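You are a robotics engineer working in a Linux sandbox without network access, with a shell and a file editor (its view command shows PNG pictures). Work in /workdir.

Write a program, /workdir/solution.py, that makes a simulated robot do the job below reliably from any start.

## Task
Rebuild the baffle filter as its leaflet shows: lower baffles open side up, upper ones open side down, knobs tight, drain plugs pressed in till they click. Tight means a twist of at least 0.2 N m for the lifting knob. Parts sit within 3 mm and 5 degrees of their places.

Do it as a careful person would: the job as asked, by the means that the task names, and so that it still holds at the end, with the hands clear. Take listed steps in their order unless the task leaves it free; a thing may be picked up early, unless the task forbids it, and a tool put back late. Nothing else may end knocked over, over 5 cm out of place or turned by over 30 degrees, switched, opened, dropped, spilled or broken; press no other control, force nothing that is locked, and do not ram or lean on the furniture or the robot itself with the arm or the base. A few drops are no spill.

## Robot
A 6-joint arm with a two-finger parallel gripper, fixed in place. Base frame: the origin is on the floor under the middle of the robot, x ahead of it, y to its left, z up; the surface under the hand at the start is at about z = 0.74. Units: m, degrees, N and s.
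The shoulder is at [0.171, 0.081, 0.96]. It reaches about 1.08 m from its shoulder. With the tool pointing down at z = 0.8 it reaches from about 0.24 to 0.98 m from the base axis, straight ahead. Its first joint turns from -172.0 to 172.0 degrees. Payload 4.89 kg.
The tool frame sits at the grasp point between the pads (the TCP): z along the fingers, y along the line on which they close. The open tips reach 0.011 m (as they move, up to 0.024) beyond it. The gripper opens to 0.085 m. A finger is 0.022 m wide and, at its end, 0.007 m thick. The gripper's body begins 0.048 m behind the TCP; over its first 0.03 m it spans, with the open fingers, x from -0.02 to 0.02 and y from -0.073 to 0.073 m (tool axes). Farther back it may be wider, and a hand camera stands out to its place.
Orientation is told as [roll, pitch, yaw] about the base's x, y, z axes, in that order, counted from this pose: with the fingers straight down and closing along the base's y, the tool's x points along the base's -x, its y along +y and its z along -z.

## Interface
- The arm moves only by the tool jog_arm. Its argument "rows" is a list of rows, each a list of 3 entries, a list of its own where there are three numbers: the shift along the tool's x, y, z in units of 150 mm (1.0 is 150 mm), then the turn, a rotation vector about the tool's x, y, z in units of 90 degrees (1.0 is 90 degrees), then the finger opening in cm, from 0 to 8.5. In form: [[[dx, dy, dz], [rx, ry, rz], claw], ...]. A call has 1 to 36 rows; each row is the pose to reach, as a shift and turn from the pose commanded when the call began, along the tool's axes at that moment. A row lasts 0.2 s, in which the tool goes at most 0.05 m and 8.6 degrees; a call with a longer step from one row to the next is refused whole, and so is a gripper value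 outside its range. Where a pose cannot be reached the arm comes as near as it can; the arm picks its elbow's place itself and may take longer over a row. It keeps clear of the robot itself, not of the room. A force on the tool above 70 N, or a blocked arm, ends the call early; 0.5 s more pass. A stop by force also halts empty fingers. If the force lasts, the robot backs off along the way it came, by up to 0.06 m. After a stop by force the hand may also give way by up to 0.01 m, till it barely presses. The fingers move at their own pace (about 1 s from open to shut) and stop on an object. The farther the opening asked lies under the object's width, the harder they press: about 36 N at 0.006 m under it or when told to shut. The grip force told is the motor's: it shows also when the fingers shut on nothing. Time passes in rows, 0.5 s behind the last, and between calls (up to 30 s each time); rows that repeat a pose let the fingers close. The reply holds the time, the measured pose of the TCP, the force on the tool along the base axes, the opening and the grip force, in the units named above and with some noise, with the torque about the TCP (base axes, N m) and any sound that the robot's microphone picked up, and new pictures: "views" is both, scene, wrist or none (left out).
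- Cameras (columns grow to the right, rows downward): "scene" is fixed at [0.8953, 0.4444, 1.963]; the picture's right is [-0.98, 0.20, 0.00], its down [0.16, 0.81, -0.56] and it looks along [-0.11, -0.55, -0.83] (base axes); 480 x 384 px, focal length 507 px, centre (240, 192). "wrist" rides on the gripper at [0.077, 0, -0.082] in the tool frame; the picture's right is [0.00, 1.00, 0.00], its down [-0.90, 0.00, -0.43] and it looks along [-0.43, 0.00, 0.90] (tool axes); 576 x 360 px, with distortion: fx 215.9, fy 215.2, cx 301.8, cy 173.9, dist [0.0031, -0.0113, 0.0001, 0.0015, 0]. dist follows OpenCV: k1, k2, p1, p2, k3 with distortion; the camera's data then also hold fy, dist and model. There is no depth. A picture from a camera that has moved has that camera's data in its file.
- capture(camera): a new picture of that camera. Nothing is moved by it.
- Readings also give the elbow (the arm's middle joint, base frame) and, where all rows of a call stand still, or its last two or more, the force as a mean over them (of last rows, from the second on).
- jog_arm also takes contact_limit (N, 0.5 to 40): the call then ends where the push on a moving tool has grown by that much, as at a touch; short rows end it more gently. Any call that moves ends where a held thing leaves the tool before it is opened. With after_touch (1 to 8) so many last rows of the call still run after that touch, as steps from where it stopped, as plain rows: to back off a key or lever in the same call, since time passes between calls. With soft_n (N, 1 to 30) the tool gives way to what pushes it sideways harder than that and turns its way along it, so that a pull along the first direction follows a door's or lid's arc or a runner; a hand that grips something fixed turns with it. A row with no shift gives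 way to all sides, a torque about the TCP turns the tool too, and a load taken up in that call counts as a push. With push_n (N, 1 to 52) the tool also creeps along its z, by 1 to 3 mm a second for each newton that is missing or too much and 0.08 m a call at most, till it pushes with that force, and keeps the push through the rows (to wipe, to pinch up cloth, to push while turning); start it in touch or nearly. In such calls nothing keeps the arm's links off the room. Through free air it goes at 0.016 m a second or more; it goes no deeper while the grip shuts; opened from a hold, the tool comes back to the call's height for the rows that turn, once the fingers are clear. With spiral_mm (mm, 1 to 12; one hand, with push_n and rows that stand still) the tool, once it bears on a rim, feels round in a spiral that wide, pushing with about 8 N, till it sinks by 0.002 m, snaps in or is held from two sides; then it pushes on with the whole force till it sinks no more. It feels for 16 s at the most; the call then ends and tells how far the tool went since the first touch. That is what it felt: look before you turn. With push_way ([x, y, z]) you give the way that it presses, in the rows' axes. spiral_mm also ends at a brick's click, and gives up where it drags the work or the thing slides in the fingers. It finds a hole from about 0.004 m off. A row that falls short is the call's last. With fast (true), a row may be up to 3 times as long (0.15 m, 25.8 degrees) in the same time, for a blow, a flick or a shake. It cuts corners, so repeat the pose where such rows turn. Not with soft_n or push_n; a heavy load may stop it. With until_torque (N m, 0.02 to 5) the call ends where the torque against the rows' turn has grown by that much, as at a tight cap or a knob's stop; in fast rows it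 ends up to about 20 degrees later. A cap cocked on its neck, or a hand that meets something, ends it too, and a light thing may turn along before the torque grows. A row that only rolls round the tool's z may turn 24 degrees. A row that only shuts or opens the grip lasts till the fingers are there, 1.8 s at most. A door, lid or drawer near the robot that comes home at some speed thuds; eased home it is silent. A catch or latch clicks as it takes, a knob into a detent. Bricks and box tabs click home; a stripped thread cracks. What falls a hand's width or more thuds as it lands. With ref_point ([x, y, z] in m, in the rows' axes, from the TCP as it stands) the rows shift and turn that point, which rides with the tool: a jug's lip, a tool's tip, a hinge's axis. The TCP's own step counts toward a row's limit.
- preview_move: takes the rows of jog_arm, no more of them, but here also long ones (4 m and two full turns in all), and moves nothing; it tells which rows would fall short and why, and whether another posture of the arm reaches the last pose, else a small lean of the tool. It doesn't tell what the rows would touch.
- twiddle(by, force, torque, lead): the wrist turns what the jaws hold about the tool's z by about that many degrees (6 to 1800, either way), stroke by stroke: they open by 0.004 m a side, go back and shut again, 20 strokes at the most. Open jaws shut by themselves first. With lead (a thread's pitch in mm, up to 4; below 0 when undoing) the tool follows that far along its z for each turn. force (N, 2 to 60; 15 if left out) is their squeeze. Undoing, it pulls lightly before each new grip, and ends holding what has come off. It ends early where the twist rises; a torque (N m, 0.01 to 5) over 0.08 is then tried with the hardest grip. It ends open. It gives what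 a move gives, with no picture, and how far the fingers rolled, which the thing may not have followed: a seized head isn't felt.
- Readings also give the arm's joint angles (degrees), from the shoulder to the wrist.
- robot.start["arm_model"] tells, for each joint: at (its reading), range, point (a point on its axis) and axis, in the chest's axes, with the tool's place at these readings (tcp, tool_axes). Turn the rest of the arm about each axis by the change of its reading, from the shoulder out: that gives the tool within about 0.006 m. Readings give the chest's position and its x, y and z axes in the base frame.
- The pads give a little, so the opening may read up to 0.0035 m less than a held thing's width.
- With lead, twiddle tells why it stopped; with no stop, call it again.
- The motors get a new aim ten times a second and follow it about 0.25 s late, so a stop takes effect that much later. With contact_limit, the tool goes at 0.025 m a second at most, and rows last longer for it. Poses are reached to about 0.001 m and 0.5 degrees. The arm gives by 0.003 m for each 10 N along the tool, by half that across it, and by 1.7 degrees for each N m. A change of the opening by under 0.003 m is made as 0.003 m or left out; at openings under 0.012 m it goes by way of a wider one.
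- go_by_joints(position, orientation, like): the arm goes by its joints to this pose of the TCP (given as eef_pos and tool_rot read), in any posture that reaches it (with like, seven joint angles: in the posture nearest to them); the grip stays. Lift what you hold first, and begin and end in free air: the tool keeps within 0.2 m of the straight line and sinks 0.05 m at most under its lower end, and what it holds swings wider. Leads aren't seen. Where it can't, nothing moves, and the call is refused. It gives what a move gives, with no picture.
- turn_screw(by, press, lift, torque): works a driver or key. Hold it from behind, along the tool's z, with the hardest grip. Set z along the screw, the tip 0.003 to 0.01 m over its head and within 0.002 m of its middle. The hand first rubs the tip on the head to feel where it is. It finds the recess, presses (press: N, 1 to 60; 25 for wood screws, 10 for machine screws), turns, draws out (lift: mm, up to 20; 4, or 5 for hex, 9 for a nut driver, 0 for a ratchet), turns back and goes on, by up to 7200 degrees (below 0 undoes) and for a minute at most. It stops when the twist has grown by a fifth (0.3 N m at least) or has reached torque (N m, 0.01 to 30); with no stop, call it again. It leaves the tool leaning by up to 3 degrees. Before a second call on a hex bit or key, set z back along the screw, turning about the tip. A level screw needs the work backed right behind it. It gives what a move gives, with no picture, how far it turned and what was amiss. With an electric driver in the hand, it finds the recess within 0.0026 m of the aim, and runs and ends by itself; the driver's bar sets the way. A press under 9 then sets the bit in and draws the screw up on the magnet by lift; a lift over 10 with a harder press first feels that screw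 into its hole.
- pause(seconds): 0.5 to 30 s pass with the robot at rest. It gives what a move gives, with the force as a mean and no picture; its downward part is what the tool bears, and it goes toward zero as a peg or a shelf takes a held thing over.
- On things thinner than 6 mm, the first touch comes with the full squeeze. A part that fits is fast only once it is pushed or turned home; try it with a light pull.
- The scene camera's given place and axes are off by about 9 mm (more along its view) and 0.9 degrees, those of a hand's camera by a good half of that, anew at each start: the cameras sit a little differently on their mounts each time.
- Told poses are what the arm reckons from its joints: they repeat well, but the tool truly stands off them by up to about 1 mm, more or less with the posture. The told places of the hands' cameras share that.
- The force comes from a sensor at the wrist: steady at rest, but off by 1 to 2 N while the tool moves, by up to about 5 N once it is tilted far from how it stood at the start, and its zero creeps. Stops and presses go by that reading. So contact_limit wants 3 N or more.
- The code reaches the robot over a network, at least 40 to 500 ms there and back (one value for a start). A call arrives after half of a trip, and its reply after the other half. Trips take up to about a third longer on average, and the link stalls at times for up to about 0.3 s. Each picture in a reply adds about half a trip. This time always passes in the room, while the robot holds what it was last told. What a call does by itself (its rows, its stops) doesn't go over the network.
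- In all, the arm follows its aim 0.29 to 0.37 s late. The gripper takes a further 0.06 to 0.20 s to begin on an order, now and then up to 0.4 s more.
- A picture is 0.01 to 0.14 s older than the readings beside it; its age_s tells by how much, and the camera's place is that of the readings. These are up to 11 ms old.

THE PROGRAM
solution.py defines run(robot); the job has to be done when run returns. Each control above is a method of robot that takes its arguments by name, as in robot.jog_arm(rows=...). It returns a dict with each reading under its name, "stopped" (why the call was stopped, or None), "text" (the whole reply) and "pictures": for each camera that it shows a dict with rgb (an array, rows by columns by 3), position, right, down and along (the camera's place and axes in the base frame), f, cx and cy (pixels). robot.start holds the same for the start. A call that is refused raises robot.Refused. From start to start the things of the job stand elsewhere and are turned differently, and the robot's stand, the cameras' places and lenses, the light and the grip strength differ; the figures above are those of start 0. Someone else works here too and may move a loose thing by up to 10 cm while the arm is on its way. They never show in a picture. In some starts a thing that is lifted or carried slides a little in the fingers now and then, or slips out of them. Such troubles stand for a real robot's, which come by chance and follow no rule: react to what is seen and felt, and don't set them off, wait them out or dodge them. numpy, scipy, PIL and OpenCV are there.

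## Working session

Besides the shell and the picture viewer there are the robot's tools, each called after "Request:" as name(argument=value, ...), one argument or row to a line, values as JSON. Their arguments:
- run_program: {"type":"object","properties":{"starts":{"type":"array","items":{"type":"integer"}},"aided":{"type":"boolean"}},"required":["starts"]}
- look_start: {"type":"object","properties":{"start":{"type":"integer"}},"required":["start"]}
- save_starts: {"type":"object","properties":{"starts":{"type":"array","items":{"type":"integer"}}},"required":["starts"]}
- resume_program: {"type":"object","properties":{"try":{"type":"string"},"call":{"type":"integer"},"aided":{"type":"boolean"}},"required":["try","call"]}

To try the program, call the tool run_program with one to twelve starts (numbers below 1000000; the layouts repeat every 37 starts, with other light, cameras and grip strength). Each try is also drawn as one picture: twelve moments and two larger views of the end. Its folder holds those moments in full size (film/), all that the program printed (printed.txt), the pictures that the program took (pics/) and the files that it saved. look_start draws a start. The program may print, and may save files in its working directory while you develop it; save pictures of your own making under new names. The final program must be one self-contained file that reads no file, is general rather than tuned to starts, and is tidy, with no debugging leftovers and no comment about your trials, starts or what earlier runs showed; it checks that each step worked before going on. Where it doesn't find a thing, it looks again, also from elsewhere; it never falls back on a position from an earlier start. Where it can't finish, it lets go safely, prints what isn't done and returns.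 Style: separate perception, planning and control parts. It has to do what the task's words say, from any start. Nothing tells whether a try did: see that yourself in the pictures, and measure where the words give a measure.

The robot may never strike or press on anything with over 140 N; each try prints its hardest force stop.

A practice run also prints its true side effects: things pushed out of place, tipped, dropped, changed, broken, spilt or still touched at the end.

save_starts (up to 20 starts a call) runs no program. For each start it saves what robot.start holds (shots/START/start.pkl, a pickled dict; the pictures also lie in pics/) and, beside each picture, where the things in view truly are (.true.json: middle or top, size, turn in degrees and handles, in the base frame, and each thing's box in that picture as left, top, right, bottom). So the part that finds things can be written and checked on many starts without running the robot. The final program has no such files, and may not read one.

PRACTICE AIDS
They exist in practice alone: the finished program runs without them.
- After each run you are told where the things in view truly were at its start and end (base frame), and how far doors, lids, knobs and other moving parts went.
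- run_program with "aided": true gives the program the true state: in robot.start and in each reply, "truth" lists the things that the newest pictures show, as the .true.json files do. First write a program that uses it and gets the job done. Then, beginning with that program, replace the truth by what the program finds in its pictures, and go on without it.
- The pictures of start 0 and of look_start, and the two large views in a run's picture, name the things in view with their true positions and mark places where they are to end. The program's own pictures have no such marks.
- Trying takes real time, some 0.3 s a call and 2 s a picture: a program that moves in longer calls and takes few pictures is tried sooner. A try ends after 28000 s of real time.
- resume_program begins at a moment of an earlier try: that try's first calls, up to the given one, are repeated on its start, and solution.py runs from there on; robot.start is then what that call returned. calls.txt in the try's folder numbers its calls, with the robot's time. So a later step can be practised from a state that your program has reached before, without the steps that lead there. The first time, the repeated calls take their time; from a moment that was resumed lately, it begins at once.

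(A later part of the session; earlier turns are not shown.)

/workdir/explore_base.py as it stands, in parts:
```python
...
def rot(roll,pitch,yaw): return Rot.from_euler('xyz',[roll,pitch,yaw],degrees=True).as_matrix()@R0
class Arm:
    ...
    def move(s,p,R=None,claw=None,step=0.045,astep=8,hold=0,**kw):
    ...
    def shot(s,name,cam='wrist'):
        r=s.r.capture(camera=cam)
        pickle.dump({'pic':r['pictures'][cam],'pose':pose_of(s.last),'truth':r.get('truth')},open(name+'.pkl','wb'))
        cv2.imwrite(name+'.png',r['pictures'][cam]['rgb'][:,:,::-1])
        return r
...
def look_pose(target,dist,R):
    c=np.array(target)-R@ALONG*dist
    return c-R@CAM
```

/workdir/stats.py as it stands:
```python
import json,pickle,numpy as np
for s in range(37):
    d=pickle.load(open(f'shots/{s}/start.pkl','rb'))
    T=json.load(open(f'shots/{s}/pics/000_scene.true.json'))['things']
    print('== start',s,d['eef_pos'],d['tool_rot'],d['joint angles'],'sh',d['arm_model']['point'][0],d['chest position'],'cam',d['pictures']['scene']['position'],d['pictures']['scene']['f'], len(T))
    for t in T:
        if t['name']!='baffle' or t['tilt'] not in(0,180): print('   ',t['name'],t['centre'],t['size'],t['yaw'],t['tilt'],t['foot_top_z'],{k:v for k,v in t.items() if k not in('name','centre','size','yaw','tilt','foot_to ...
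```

```bash
cd /workdir && ls -R runs/004_start5 | head -80; cut -c1-400 runs/004_start5/printed.txt | head -120; cat runs/004_start5/calls.txt | cut -c1-200
```

```text
runs/004_start5:
calls.txt
film
film.png
frame0.pkl
frame0.png
frame1.pkl
frame1.png
frame2.pkl
frame2.png
frame3.pkl
frame3.png
frame4.pkl
frame4.png
leaf0.pkl
leaf0.png
leaf1.pkl
leaf1.png
leaf2.pkl
leaf2.png
leaf3.pkl
leaf3.png
leaf4.pkl
leaf4.png
pics
printed.txt
solution.py

runs/004_start5/film:
00_0s.png
01_0s.png
02_7s.png
03_7s.png
04_12s.png
05_12s.png
06_18s.png
07_18s.png
08_25s.png
09_25s.png
10_25s.png
11_25s.png

runs/004_start5/pics:
000_scene.json
000_scene.png
000_wrist.json
000_wrist.png
002_wrist.json
002_wrist.png
004_wrist.json
004_wrist.png
007_wrist.json
007_wrist.png
009_wrist.json
009_wrist.png
011_wrist.json
011_wrist.png
015_wrist.json
015_wrist.png
018_wrist.json
018_wrist.png
020_wrist.json
020_wrist.png
022_wrist.json
022_wrist.png
025_wrist.json
025_wrist.png
/workdir/runs/004_start5 ['.link', 'solution.py', 'printed.txt', 'pics'] True
[{'name': 'baffle', 'centre': [0.535, 0.445, 0.757], 'size': [0.03, 0.17, 0.014], 'yaw': 0.0, 'tilt': 0, 'foot_top_z': [0.75, 0.764]}, {'name': 'baffle', 'centre': [0.595, 0.445, 0.757], 'size': [0.03, 0.17, 0.014], 'yaw': 0.0, 'tilt': 0, 'foot_top_z': [0.75, 0.764]}, {'name': 'baffle', 'centre': [0.658, 0.512, 0.757], 'size': [0.03, 0.17, 0.014], 'yaw': -9.0, 'tilt': 0, 'foot_top_z': [0.75, 0.764
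[0.87534341 0.145      1.00856724]
time_s: 2.7
eef_pos: [0.8747, 0.1455, 1.0088]
tool_rot: [-0.1, -14.8, -0.2]
force: [-1.2, 0.8, 0.2]
torque: [-0.13, -0.17, -0.02]
gripper_width: 0.0852
grip_force: 0.0
joint angles: [0.9, 39.9, 0.0, 60.2, 114.9, 90.4, 1.1]
elbow: [0.3331, 0.0109, 1.286]
joints allow a turn about the tool's z of: [170.0, -170.0]
chest position: [-0.0001, -0.0001, 0.9601]
chest axes: [[1.0, 0.0, 0.0001], [0.0, 1.0, 0.0], [-0.0001, 0.0, 1.0]]
[0.94327773 0.25       1.00530153]
time_s: 4.8
eef_pos: [0.9428, 0.2501, 1.0058]
tool_rot: [-0.2, -14.8, -0.2]
force: [-1.3, 0.0, -0.3]
torque: [-0.02, -0.22, 0.02]
gripper_width: 0.0852
grip_force: 0.0
joint angles: [8.0, 58.0, 0.0, 27.8, 100.4, 92.3, 7.9]
elbow: [0.4159, 0.057, 1.185]
joints allow a turn about the tool's z of: [160.0, -180.0]
chest position: [-0.0001, -0.0001, 0.9601]
chest axes: [[1.0, 0.0001, 0.0], [-0.0001, 1.0, 0.0], [0.0, 0.0, 1.0]]
[0.94327773 0.04       1.00530153]
time_s: 7.1
eef_pos: [0.9432, 0.0401, 1.0055]
tool_rot: [-0.1, -14.9, -0.2]
force: [-1.2, 0.6, 0.8]
torque: [-0.1, -0.16, -0.01]
gripper_width: 0.0852
grip_force: 0.1
joint angles: [-6.5, 49.5, 0.0, 43.8, 108.1, 88.4, -6.2]
elbow: [0.382, -0.0298, 1.2358]
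joints allow a turn about the tool's z of: [180.0, -160.0]
chest position: [-0.0001, -0.0001, 0.9601]
chest axes: [[1.0, -0.0002, 0.0], [0.0002, 1.0, 0.0], [0.0, 0.0, 1.0]]
[0.90727773 0.25       0.92530153]
time_s: 9.6
eef_pos: [0.9073, 0.2501, 0.9261]
tool_rot: [-0.2, -14.9, -0.2]
force: [-1.0, 0.3, 0.4]
torque: [-0.06, -0.15, -0.01]
gripper_width: 0.0852
grip_force: 0.1
joint angles: [8.4, 51.9, 0.0, 51.1, 117.7, 92.4, 8.3]
elbow: [0.3901, 0.0559, 1.2219]
joints allow a turn about the tool's z of: [160.0, -180.0]
chest position: [-0.0001, -0.0001, 0.9601]
chest axes: [[1.0, 0.0002, 0.0], [-0.0002, 1.0, 0.0], [0.0, 0.0, 1.0]]
[0.90727773 0.04       0.92530153]
time_s: 12.0
eef_pos: [0.9072, 0.0402, 0.926]
tool_rot: [0.2, -14.9, -0.1]
force: [-1.3, 0.7, 0.5]
torque: [-0.12, -0.17, -0.02]
gripper_width: 0.0852
grip_force: 0.2
joint angles: [-6.9, 45.9, 0.0, 62.2, 122.9, 88.1, -6.6]
elbow: [0.3639, -0.0301, 1.256]
joints allow a turn about the tool's z of: [180.0, -160.0]
chest position: [-0.0001, -0.0001, 0.9601]
chest axes: [[1.0, -0.0002, 0.0], [0.0002, 1.0, 0.0], [0.0, 0.0, 1.0]]
taken
dict_keys(['stopped', 'text', 'taken', 'truth', 'pictures'])
[0.66310899 0.145      0.9231716 ]
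[{'name': 'baffle', 'centre': [0.535, 0.445, 0.757], 'size': [0.03, 0.17, 0.014], 'yaw': 0.0, 'tilt': 0, 'foot_top_z': [0.75, 0.764]}, {'name': 'baffle', 'centre': [0.595, 0.445, 0.757], 'size': [0.03, 0.17, 0.014], 'yaw': 0.0, 'tilt': 0, 'foot_top_z': [0.75, 0.764]}, {'name': 'baffle', 'centre': [0.658, 0.512, 0.757], 'size': [0.03, 0.17, 0.014], 'yaw': -9.0, 'tilt': 0, 'foot_top_z': [0.75, 0.764
[0.66383691 0.25       0.83316064]
[{'name': 'baffle', 'centre': [0.535, 0.445, 0.757], 'size': [0.03, 0.17, 0.014], 'yaw': 0.0, 'tilt': 0, 'foot_top_z': [0.75, 0.764]}, {'name': 'baffle', 'centre': [0.595, 0.445, 0.757], 'size': [0.03, 0.17, 0.014], 'yaw': 0.0, 'tilt': 0, 'foot_top_z': [0.75, 0.764]}, {'name': 'baffle', 'centre': [0.658, 0.512, 0.757], 'size': [0.03, 0.17, 0.014], 'yaw': -9.0, 'tilt': 0, 'foot_top_z': [0.75, 0.764
[0.66383691 0.04       0.83316064]
[{'name': 'baffle', 'centre': [0.535, 0.445, 0.757], 'size': [0.03, 0.17, 0.014], 'yaw': 0.0, 'tilt': 0, 'foot_top_z': [0.75, 0.764]}, {'name': 'baffle', 'centre': [0.595, 0.445, 0.757], 'size': [0.03, 0.17, 0.014], 'yaw': 0.0, 'tilt': 0, 'foot_top_z': [0.75, 0.764]}, {'name': 'baffle', 'centre': [0.658, 0.512, 0.757], 'size': [0.03, 0.17, 0.014], 'yaw': -9.0, 'tilt': 0, 'foot_top_z': [0.75, 0.764
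[0.73383691 0.145      0.83316064]
[{'name': 'baffle', 'centre': [0.535, 0.445, 0.757], 'size': [0.03, 0.17, 0.014], 'yaw': 0.0, 'tilt': 0, 'foot_top_z': [0.75, 0.764]}, {'name': 'baffle', 'centre': [0.595, 0.445, 0.757], 'size': [0.03, 0.17, 0.014], 'yaw': 0.0, 'tilt': 0, 'foot_top_z': [0.75, 0.764]}, {'name': 'baffle', 'centre': [0.658, 0.512, 0.757], 'size': [0.03, 0.17, 0.014], 'yaw': -9.0, 'tilt': 0, 'foot_top_z': [0.75, 0.764
[0.59383691 0.145      0.83316064]
[{'name': 'baffle', 'centre': [0.535, 0.445, 0.757], 'size': [0.03, 0.17, 0.014], 'yaw': 0.0, 'tilt': 0, 'foot_top_z': [0.75, 0.764]}, {'name': 'baffle', 'centre': [0.595, 0.445, 0.757], 'size': [0.03, 0.17, 0.014], 'yaw': 0.0, 'tilt': 0, 'foot_top_z': [0.75, 0.764]}, {'name': 'baffle', 'centre': [0.658, 0.512, 0.757], 'size': [0.03, 0.17, 0.014], 'yaw': -9.0, 'tilt': 0, 'foot_top_z': [0.75, 0.764
1 2.7 s jog_arm
2 3.0 s capture
3 4.8 s jog_arm
4 5.0 s capture
5 7.1 s jog_arm
6 7.3 s capture
7 9.6 s jog_arm
8 9.9 s capture
9 12.0 s jog_arm
10 12.2 s capture
11 14.5 s jog_arm
12 15.9 s jog_arm
13 16.2 s capture
14 18.1 s jog_arm
15 18.3 s capture
16 20.4 s jog_arm
17 20.6 s capture
18 22.4 s jog_arm
19 22.6 s capture
20 24.6 s jog_arm
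21 24.9 s capture
```

View /workdir/runs/004_start5/film.png

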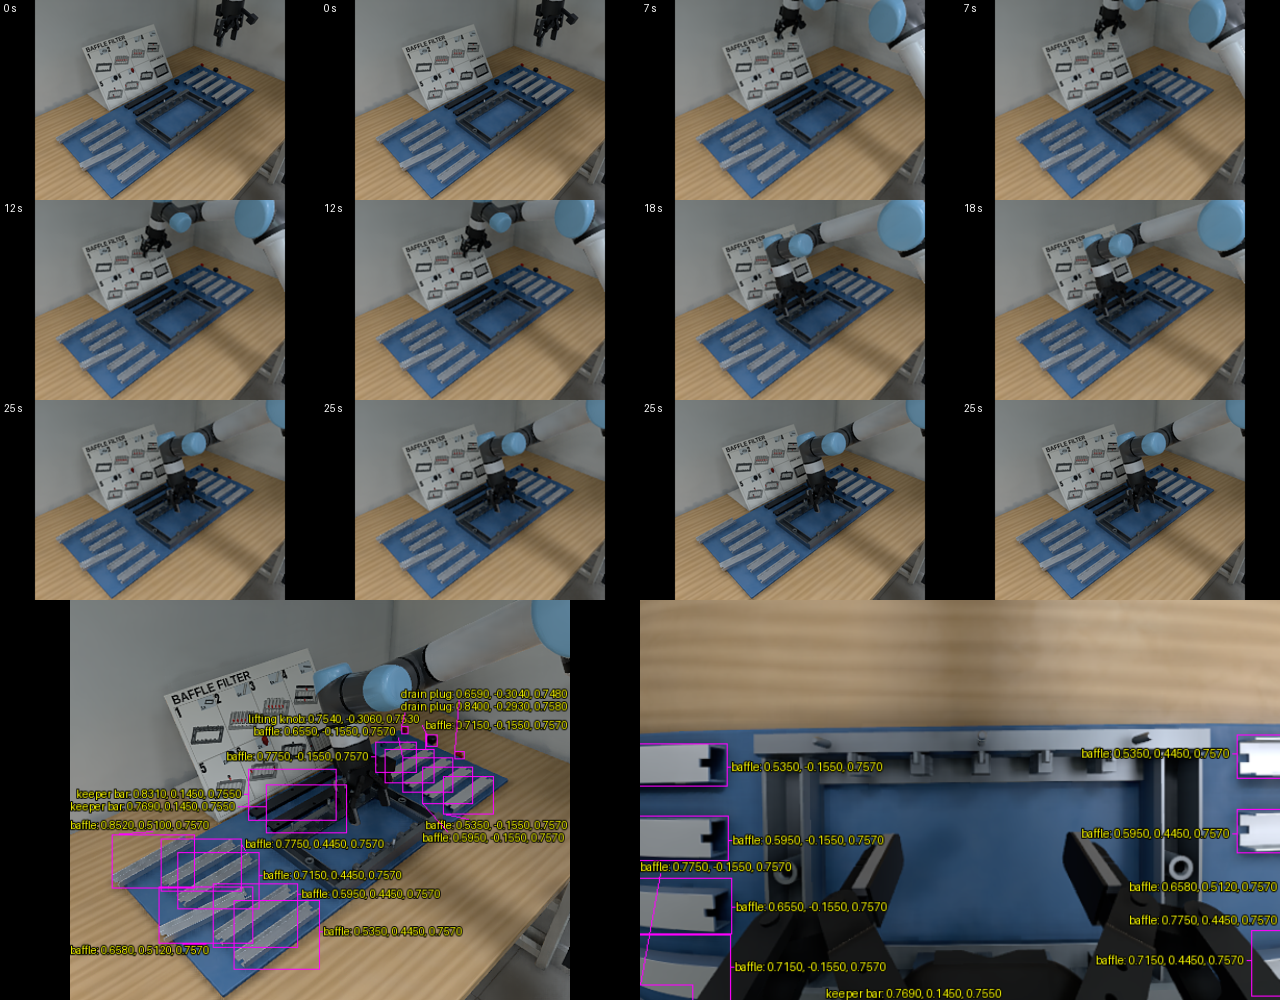

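```bash
cd /workdir && cat > mont.py <<'E'
import sys,cv2,numpy as np
def mont(files,out,cols=2,scale=1.6,rot=False):
    ims=[]
    for f in files:
        a=cv2.imread(f) if isinstance(f,str) else f
        if rot: a=a[::-1,::-1]
        a=cv2.resize(a,None,fx=scale,fy=scale,interpolation=cv2.INTER_CUBIC)
        if isinstance(f,str): cv2.putText(a,f.split('/')[-1],(4,16),0,0.55,(0,255,255),1)
        ims.append(a)
    H=max(i.shape[0] for i in ims);W=max(i.shape[1] for i in ims)
    ims=[cv2.copyMakeBorder(i,0,H-i.shape[0],0,W-i.shape[1],cv2.BORDER_CONSTANT) for i in ims]
    while len(ims)%cols: ims.append(np.zeros_like(ims[0]))
    cv2.imwrite(out,np.vstack([np.hstack(ims[i:i+cols]) for i in range(0,len(ims),cols)]))
if __name__=='__main__':
    mont(sys.argv[4:],sys.argv[1],int(sys.argv[2]),abs(float(sys.argv[3])),float(sys.argv[3])<0)
E
R=runs/004_start5; python3 mont.py v/a.png 2 -1.7 $R/leaf[1-4].png; python3 mont.py v/b.png 2 1.7 $R/frame[0-3].png;python3 mont.py v/c.png 1 -3 $R/leaf0.png
```

```text
(no output)
```

View /workdir/v/a.png

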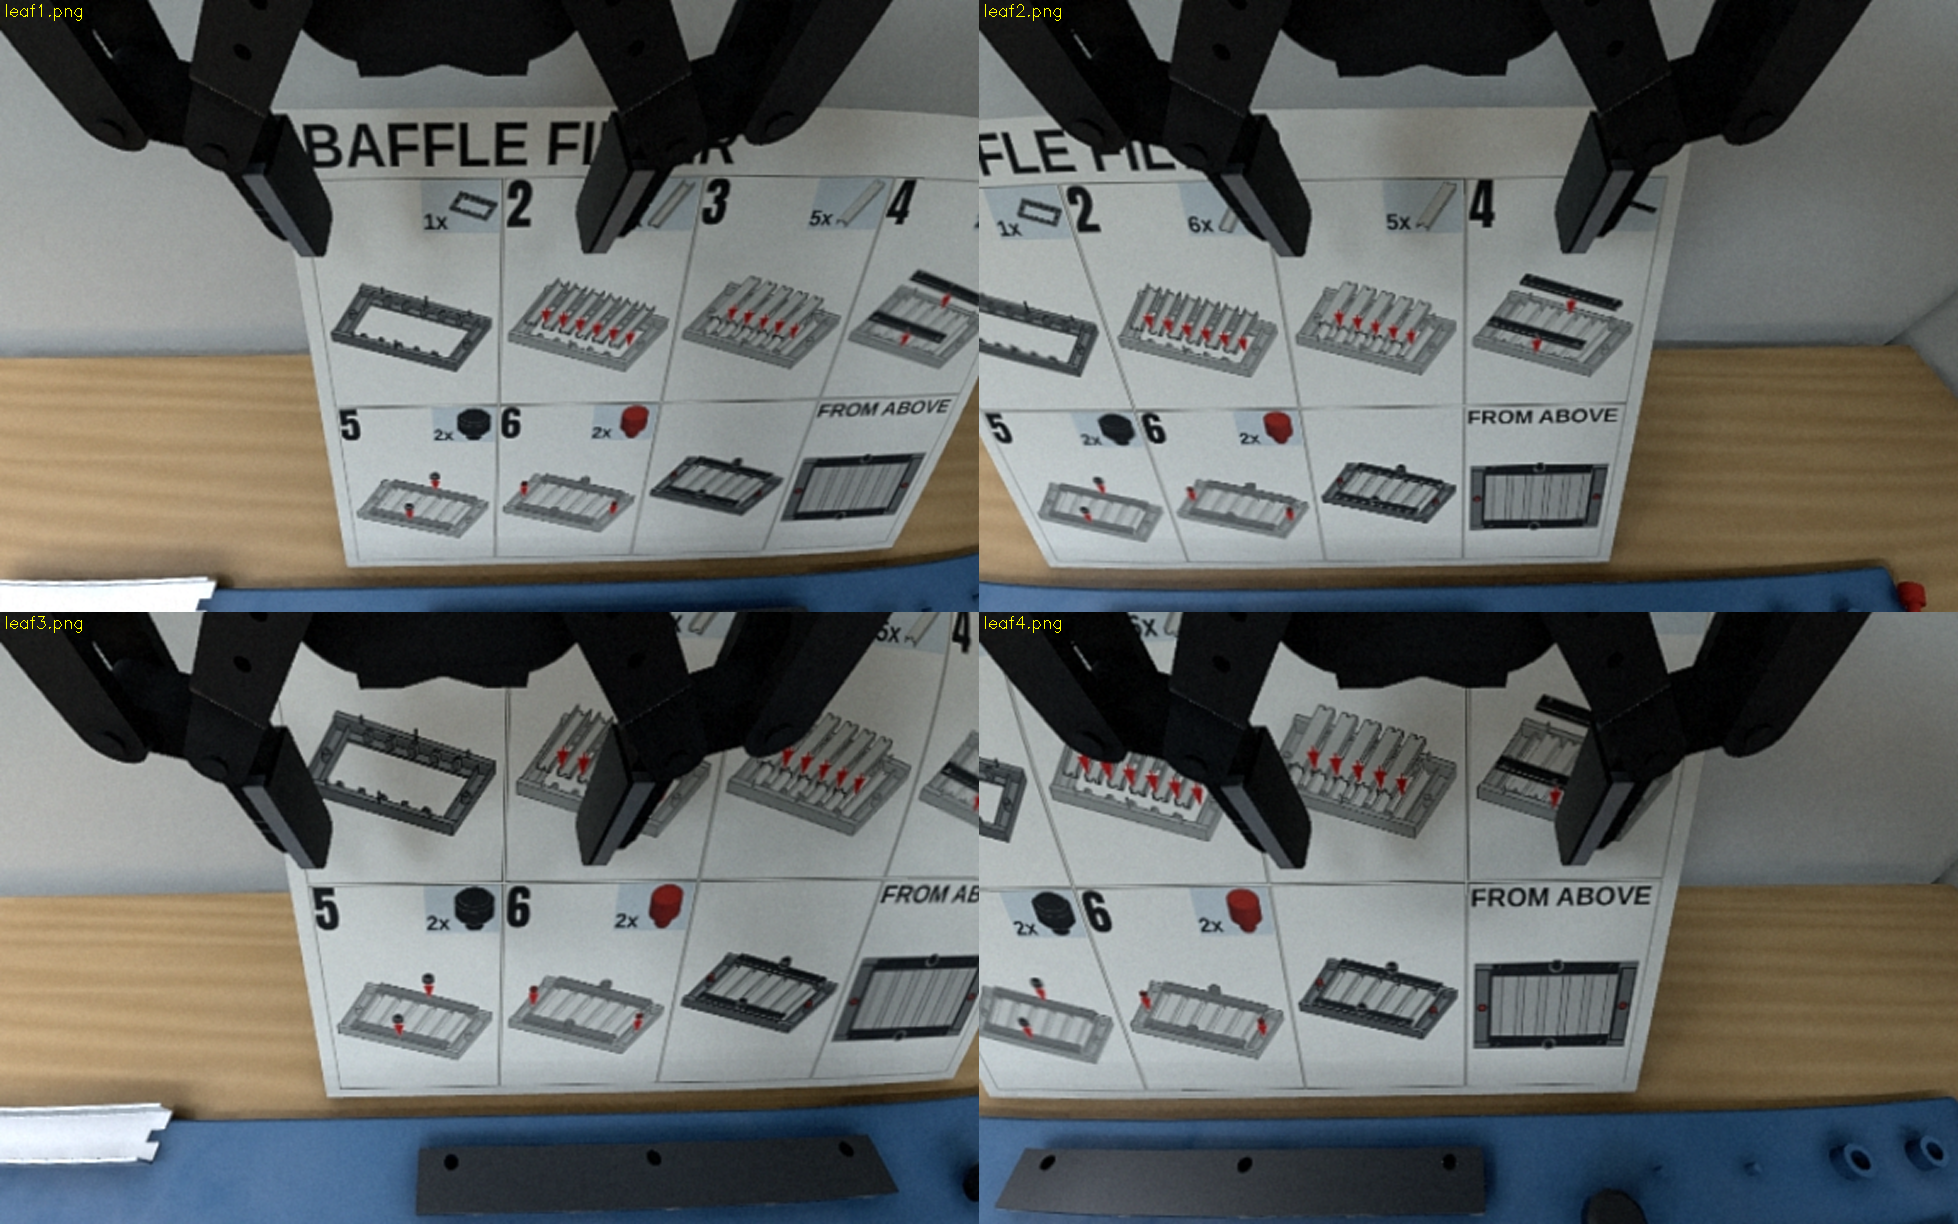

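View /workdir/v/b.png

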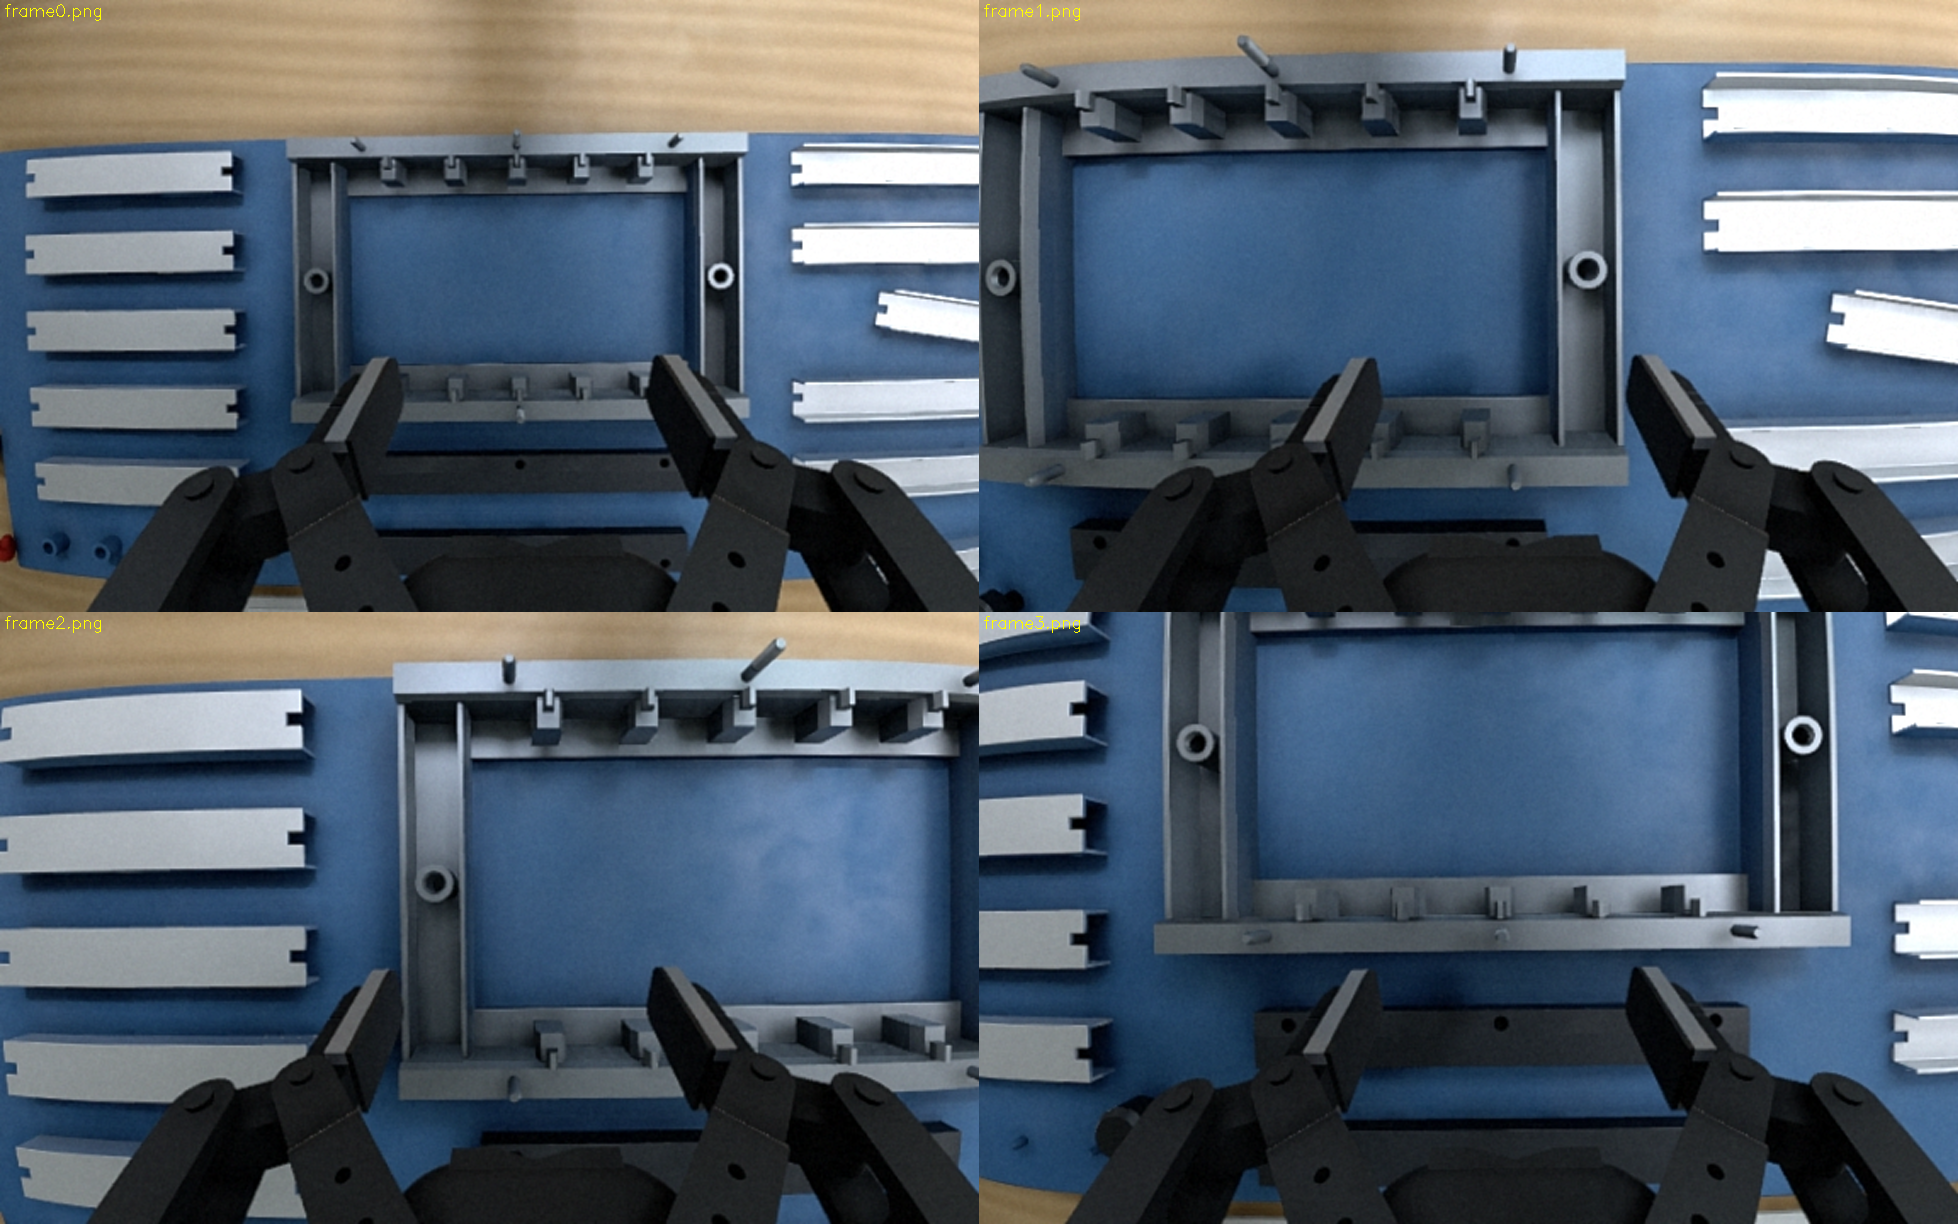

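```bash
cd /workdir && cat explore_base.py > solution.py; cat >> solution.py <<'E'
def run(robot):
    a=Arm(robot)
    n=0
    def view(name,t,d,pitch,yaw,zmin=0.835):
        R=Rot.from_euler('z',yaw,degrees=True).as_matrix()@rot(0,pitch,0)
        p=look_pose(t,d,R)
        while p[2]<zmin:
            d+=0.005; p=look_pose(t,d,R)
        up=a.p.copy(); 
        if abs(Rot.from_matrix(a.R.T@R).magnitude())>0.3 or np.linalg.norm(p-a.p)>0.15:
            up[2]=max(up[2],0.9); a.move(up); a.move([p[0],p[1],max(p[2],0.9)],R)
        r=a.move(p,R,hold=2); a.shot(name); print(name,d,p.round(3),r['eef_pos'],r['tool_rot'])
    C=np.array([0.63,0.145,0.78])
    view('c0',C,0.24,25,0)
    view('c1',C,0.24,25,90)
    view('c2',C,0.24,25,170)
    view('c3',C,0.22,0,170)
    view('c4',C,0.22,0,90)
    view('c5',C,0.22,0,0)
    view('c6',C,0.22,0,-90)
    view('c7',C,0.22,25,-90)
    view('d0',C+[0.07,0,0],0.1,0,0,0.825)
    view('d1',C+[0.07,0.1,0],0.1,0,0,0.825)
    view('d2',C+[0.05,0.0,0],0.1,-30,0,0.835)
    view('d3',C+[0.05,0.08,0],0.1,-30,0,0.835)
    view('d4',C+[0.05,0.12,0],0.1,-30,60,0.835)
    view('d5',C+[0.0,0.12,0],0.1,-30,90,0.825)
    view('d6',C+[-0.08,0.08,0],0.1,0,90,0.825)
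    view('b0',[0.78,0.02,0.755],0.1,-20,90,0.82)
    view('k0',[0.80,-0.06,0.76],0.1,-20,-10,0.805)
    view('k1',[0.82,-0.22,0.76],0.1,-20,0,0.80)
    view('k2',[0.754,-0.306,0.75],0.1,-35,0,0.79)
    view('k3',[0.754,-0.306,0.75],0.1,0,0,0.79)
    view('k4',[0.66,-0.304,0.75],0.1,0,0,0.79)
    view('k5',[0.66,-0.304,0.75],0.1,-35,0,0.79)
    view('k6',[0.70,-0.28,0.75],0.1,-35,90,0.80)
E
```

```text
(no output)
```

Request:
run_program(
  starts=[5],
)

```text
start 5: the program ran to its end; ended at 116 s after 84 calls; force stops 0; side effects: none; picture: runs/005_start5/film.png
truly, at the start (base frame, m): baffle middle [0.535, 0.445, 0.757], turned 0.0 degrees; baffle middle [0.595, 0.445, 0.757], turned 0.0 degrees; baffle middle [0.658, 0.512, 0.757], turned -9.0 degrees; baffle middle [0.715, 0.445, 0.757], turned 0.0 degrees; baffle middle [0.775, 0.445, 0.757], turned 0.0 degrees; baffle middle [0.852, 0.51, 0.757], turned -178.0 degrees; baffle middle [0.535, -0.155, 0.757], turned -180.0 degrees; baffle middle [0.595, -0.155, 0.757], turned -180.0 degrees; baffle middle [0.655, -0.155, 0.757], turned -180.0 degrees; baffle middle [0.715, -0.155, 0.757], turned -180.0 degrees; baffle middle [0.775, -0.155, 0.757], turned -180.0 degrees; keeper bar middle [0.769, 0.145, 0.755], turned -90.0 degrees; keeper bar middle [0.831, 0.145, 0.755], turned 90.0 degrees; lifting knob middle [0.811, -0.043, 0.763], turned 4.0 degrees; lifting knob middle [0.754, -0.306, 0.753], turned -164.0 degrees; drain plug middle [0.84, -0.293, 0.758], turned 132.0 degrees
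truly, at the end (base frame, m): baffle middle [0.535, 0.445, 0.757], turned 0.0 degrees; baffle middle [0.595, 0.445, 0.757], turned 0.0 degrees; baffle middle [0.658, 0.512, 0.757], turned -9.0 degrees; baffle middle [0.715, 0.445, 0.757], turned 0.0 degrees; baffle middle [0.775, 0.445, 0.757], turned 0.0 degrees; baffle middle [0.852, 0.51, 0.757], turned -178.0 degrees; baffle middle [0.535, -0.155, 0.757], turned -180.0 degrees; baffle middle [0.595, -0.155, 0.757], turned -180.0 degrees; baffle middle [0.655, -0.155, 0.757], turned -180.0 degrees; baffle middle [0.715, -0.155, 0.757], turned -180.0 degrees; baffle middle [0.775, -0.155, 0.757], turned -180.0 degrees; keeper bar middle [0.769, 0.145, 0.755], turned -90.0 degrees; keeper bar middle [0.831, 0.145, 0.755], turned 90.0 degrees; lifting knob middle [0.811, -0.043, 0.763], turned 4.0 degrees; lifting knob middle [0.754, -0.306, 0.753], turned -164.0 degrees; drain plug middle [0.84, -0.293, 0.758], turned 132.0 degrees
c0 0.24 [0.663 0.145 0.913] [0.663, 0.145, 0.9135] [-0.1, 24.7, 0.1]
c1 0.24 [0.63  0.178 0.913] [0.6298, 0.1774, 0.9137] [0.3, 25.0, 89.8]
c2 0.24 [0.597 0.151 0.913] [0.5967, 0.1509, 0.9138] [0.0, 25.1, 170.0]
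c3 0.22 [0.647 0.142 0.897] [0.6473, 0.1419, 0.8968] [0.2, 0.1, 170.0]
c4 0.22 [0.63  0.127 0.897] [0.6298, 0.1272, 0.8969] [0.0, 0.1, 90.0]
c5 0.22 [0.612 0.145 0.897] [0.6123, 0.1448, 0.8968] [0.1, -0.3, 0.2]
c6 0.22 [0.63  0.163 0.897] [0.63, 0.1624, 0.8974] [0.2, -0.1, -90.0]
c7 0.22 [0.63  0.112 0.893] [0.63, 0.1113, 0.8938] [0.2, 24.9, -89.9]
d0 0.14500000000000005 [0.715 0.145 0.829] [0.7145, 0.1449, 0.8292] [0.2, -0.1, -0.2]
d1 0.14500000000000005 [0.715 0.245 0.829] [0.7147, 0.2449, 0.8294] [0.2, -0.1, -0.2]
d2 0.15500000000000005 [0.66  0.145 0.835] [0.66, 0.145, 0.8359] [0.1, -30.2, 0.0]
d3 0.15500000000000005 [0.66  0.225 0.835] [0.6601, 0.2253, 0.8355] [0.1, -30.2, 0.1]
d4 0.15500000000000005 [0.67  0.248 0.835] [0.6702, 0.2472, 0.8358] [0.1, -30.2, 60.0]
d5 0.14000000000000004 [0.63  0.257 0.827] [0.6297, 0.2571, 0.827] [0.1, -30.2, 89.9]
d6 0.14500000000000005 [0.55  0.24  0.829] [0.5497, 0.2402, 0.8289] [0.0, -0.2, 89.9]
b0 0.16500000000000006 [0.78  0.003 0.82 ] [0.7805, 0.0028, 0.8202] [0.0, -20.0, 90.2]
k0 0.14000000000000004 [ 0.801 -0.06   0.807] [0.8008, -0.06, 0.8073] [-0.2, -20.0, -9.8]
k1 0.13000000000000003 [ 0.828 -0.22   0.8  ] [0.8277, -0.2199, 0.8012] [0.1, -20.0, -0.1]
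k2 0.13000000000000003 [ 0.751 -0.306  0.791] [0.7511, -0.3057, 0.7921] [-0.1, -35.0, -0.1]
k3 0.14000000000000004 [ 0.771 -0.306  0.794] [0.771, -0.306, 0.7948] [0.1, -0.2, -0.1]
k4 0.14000000000000004 [ 0.677 -0.304  0.794] [0.677, -0.3044, 0.7949] [0.1, -0.2, -0.1]
k5 0.13000000000000003 [ 0.657 -0.304  0.791] [0.6573, -0.3043, 0.7912] [-0.1, -34.9, -0.1]
STOP stopped in row 12: the arm was blocked; the commanded pose is now the measured one
STOP stopped in row 2: the arm was blocked; the commanded pose is now the measured one
k6 0.15000000000000005 [ 0.7   -0.3    0.801] [0.6941, -0.2863, 0.8964] [-0.2, -35.2, 77.9]
```

```bash
cd /workdir; ls runs; cat runs/005_start5/printed.txt
```

```text
003_start9
004_start5
005_start5
c0 0.24 [0.663 0.145 0.913] [0.663, 0.145, 0.9135] [-0.1, 24.7, 0.1]
c1 0.24 [0.63  0.178 0.913] [0.6298, 0.1774, 0.9137] [0.3, 25.0, 89.8]
c2 0.24 [0.597 0.151 0.913] [0.5967, 0.1509, 0.9138] [0.0, 25.1, 170.0]
c3 0.22 [0.647 0.142 0.897] [0.6473, 0.1419, 0.8968] [0.2, 0.1, 170.0]
c4 0.22 [0.63  0.127 0.897] [0.6298, 0.1272, 0.8969] [0.0, 0.1, 90.0]
c5 0.22 [0.612 0.145 0.897] [0.6123, 0.1448, 0.8968] [0.1, -0.3, 0.2]
c6 0.22 [0.63  0.163 0.897] [0.63, 0.1624, 0.8974] [0.2, -0.1, -90.0]
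c7 0.22 [0.63  0.112 0.893] [0.63, 0.1113, 0.8938] [0.2, 24.9, -89.9]
d0 0.14500000000000005 [0.715 0.145 0.829] [0.7145, 0.1449, 0.8292] [0.2, -0.1, -0.2]
d1 0.14500000000000005 [0.715 0.245 0.829] [0.7147, 0.2449, 0.8294] [0.2, -0.1, -0.2]
d2 0.15500000000000005 [0.66  0.145 0.835] [0.66, 0.145, 0.8359] [0.1, -30.2, 0.0]
d3 0.15500000000000005 [0.66  0.225 0.835] [0.6601, 0.2253, 0.8355] [0.1, -30.2, 0.1]
d4 0.15500000000000005 [0.67  0.248 0.835] [0.6702, 0.2472, 0.8358] [0.1, -30.2, 60.0]
d5 0.14000000000000004 [0.63  0.257 0.827] [0.6297, 0.2571, 0.827] [0.1, -30.2, 89.9]
d6 0.14500000000000005 [0.55  0.24  0.829] [0.5497, 0.2402, 0.8289] [0.0, -0.2, 89.9]
b0 0.16500000000000006 [0.78  0.003 0.82 ] [0.7805, 0.0028, 0.8202] [0.0, -20.0, 90.2]
k0 0.14000000000000004 [ 0.801 -0.06   0.807] [0.8008, -0.06, 0.8073] [-0.2, -20.0, -9.8]
k1 0.13000000000000003 [ 0.828 -0.22   0.8  ] [0.8277, -0.2199, 0.8012] [0.1, -20.0, -0.1]
k2 0.13000000000000003 [ 0.751 -0.306  0.791] [0.7511, -0.3057, 0.7921] [-0.1, -35.0, -0.1]
k3 0.14000000000000004 [ 0.771 -0.306  0.794] [0.771, -0.306, 0.7948] [0.1, -0.2, -0.1]
k4 0.14000000000000004 [ 0.677 -0.304  0.794] [0.677, -0.3044, 0.7949] [0.1, -0.2, -0.1]
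k5 0.13000000000000003 [ 0.657 -0.304  0.791] [0.6573, -0.3043, 0.7912] [-0.1, -34.9, -0.1]
STOP stopped in row 12: the arm was blocked; the commanded pose is now the measured one
STOP stopped in row 2: the arm was blocked; the commanded pose is now the measured one
k6 0.15000000000000005 [ 0.7   -0.3    0.801] [0.6941, -0.2863, 0.8964] [-0.2, -35.2, 77.9]
```

View /workdir/runs/005_start5/film.png

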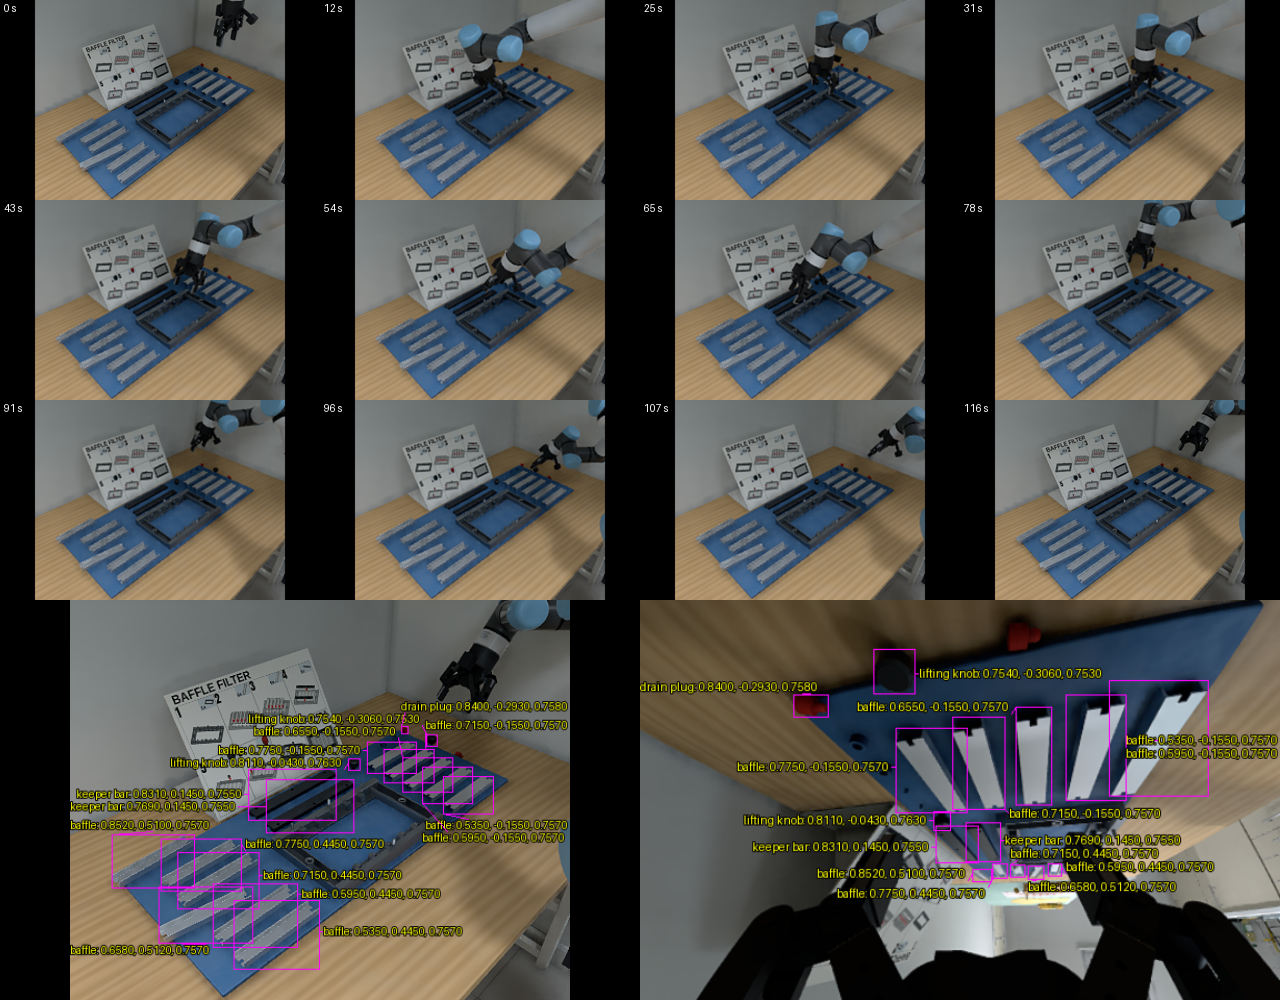

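```bash
cd /workdir && R=runs/005_start5; python3 mont.py v/a.png 2 -1.7 $R/d[0-5].png; python3 mont.py v/b.png 2 -1.7 $R/k[0-5].png; tail -5 $R/calls.txt; ls -la --time-style=full-iso $R/*.png | awk '{print $7,$9}' | sort
```

```text
80 109.0 s capture
81 110.6 s jog_arm
82 113.7 s jog_arm
83 115.5 s jog_arm
84 115.8 s capture
00:00:00.000000000 runs/005_start5/film.png
09:51:16.829885596 runs/005_start5/c0.png
09:51:31.229886203 runs/005_start5/c1.png
09:51:46.789886859 runs/005_start5/c2.png
09:51:56.089887252 runs/005_start5/c3.png
09:52:07.317887725 runs/005_start5/c4.png
09:52:18.653888203 runs/005_start5/c5.png
09:52:30.729888713 runs/005_start5/c6.png
09:52:40.349944208 runs/005_start5/c7.png
09:52:52.261889621 runs/005_start5/d0.png
09:52:57.085889824 runs/005_start5/d1.png
09:53:08.037890286 runs/005_start5/d2.png
09:53:12.705890483 runs/005_start5/d3.png
09:53:26.041891046 runs/005_start5/d4.png
09:53:35.693891453 runs/005_start5/d5.png
09:53:45.381891861 runs/005_start5/d6.png
09:53:58.821892428 runs/005_start5/b0.png
09:54:13.009893027 runs/005_start5/k0.png
09:54:28.053893661 runs/005_start5/k1.png
09:54:33.581893894 runs/005_start5/k2.png
09:54:46.961894459 runs/005_start5/k3.png
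09:54:52.665894699 runs/005_start5/k4.png
09:55:05.329895233 runs/005_start5/k5.png
09:55:22.273895948 runs/005_start5/k6.png
```

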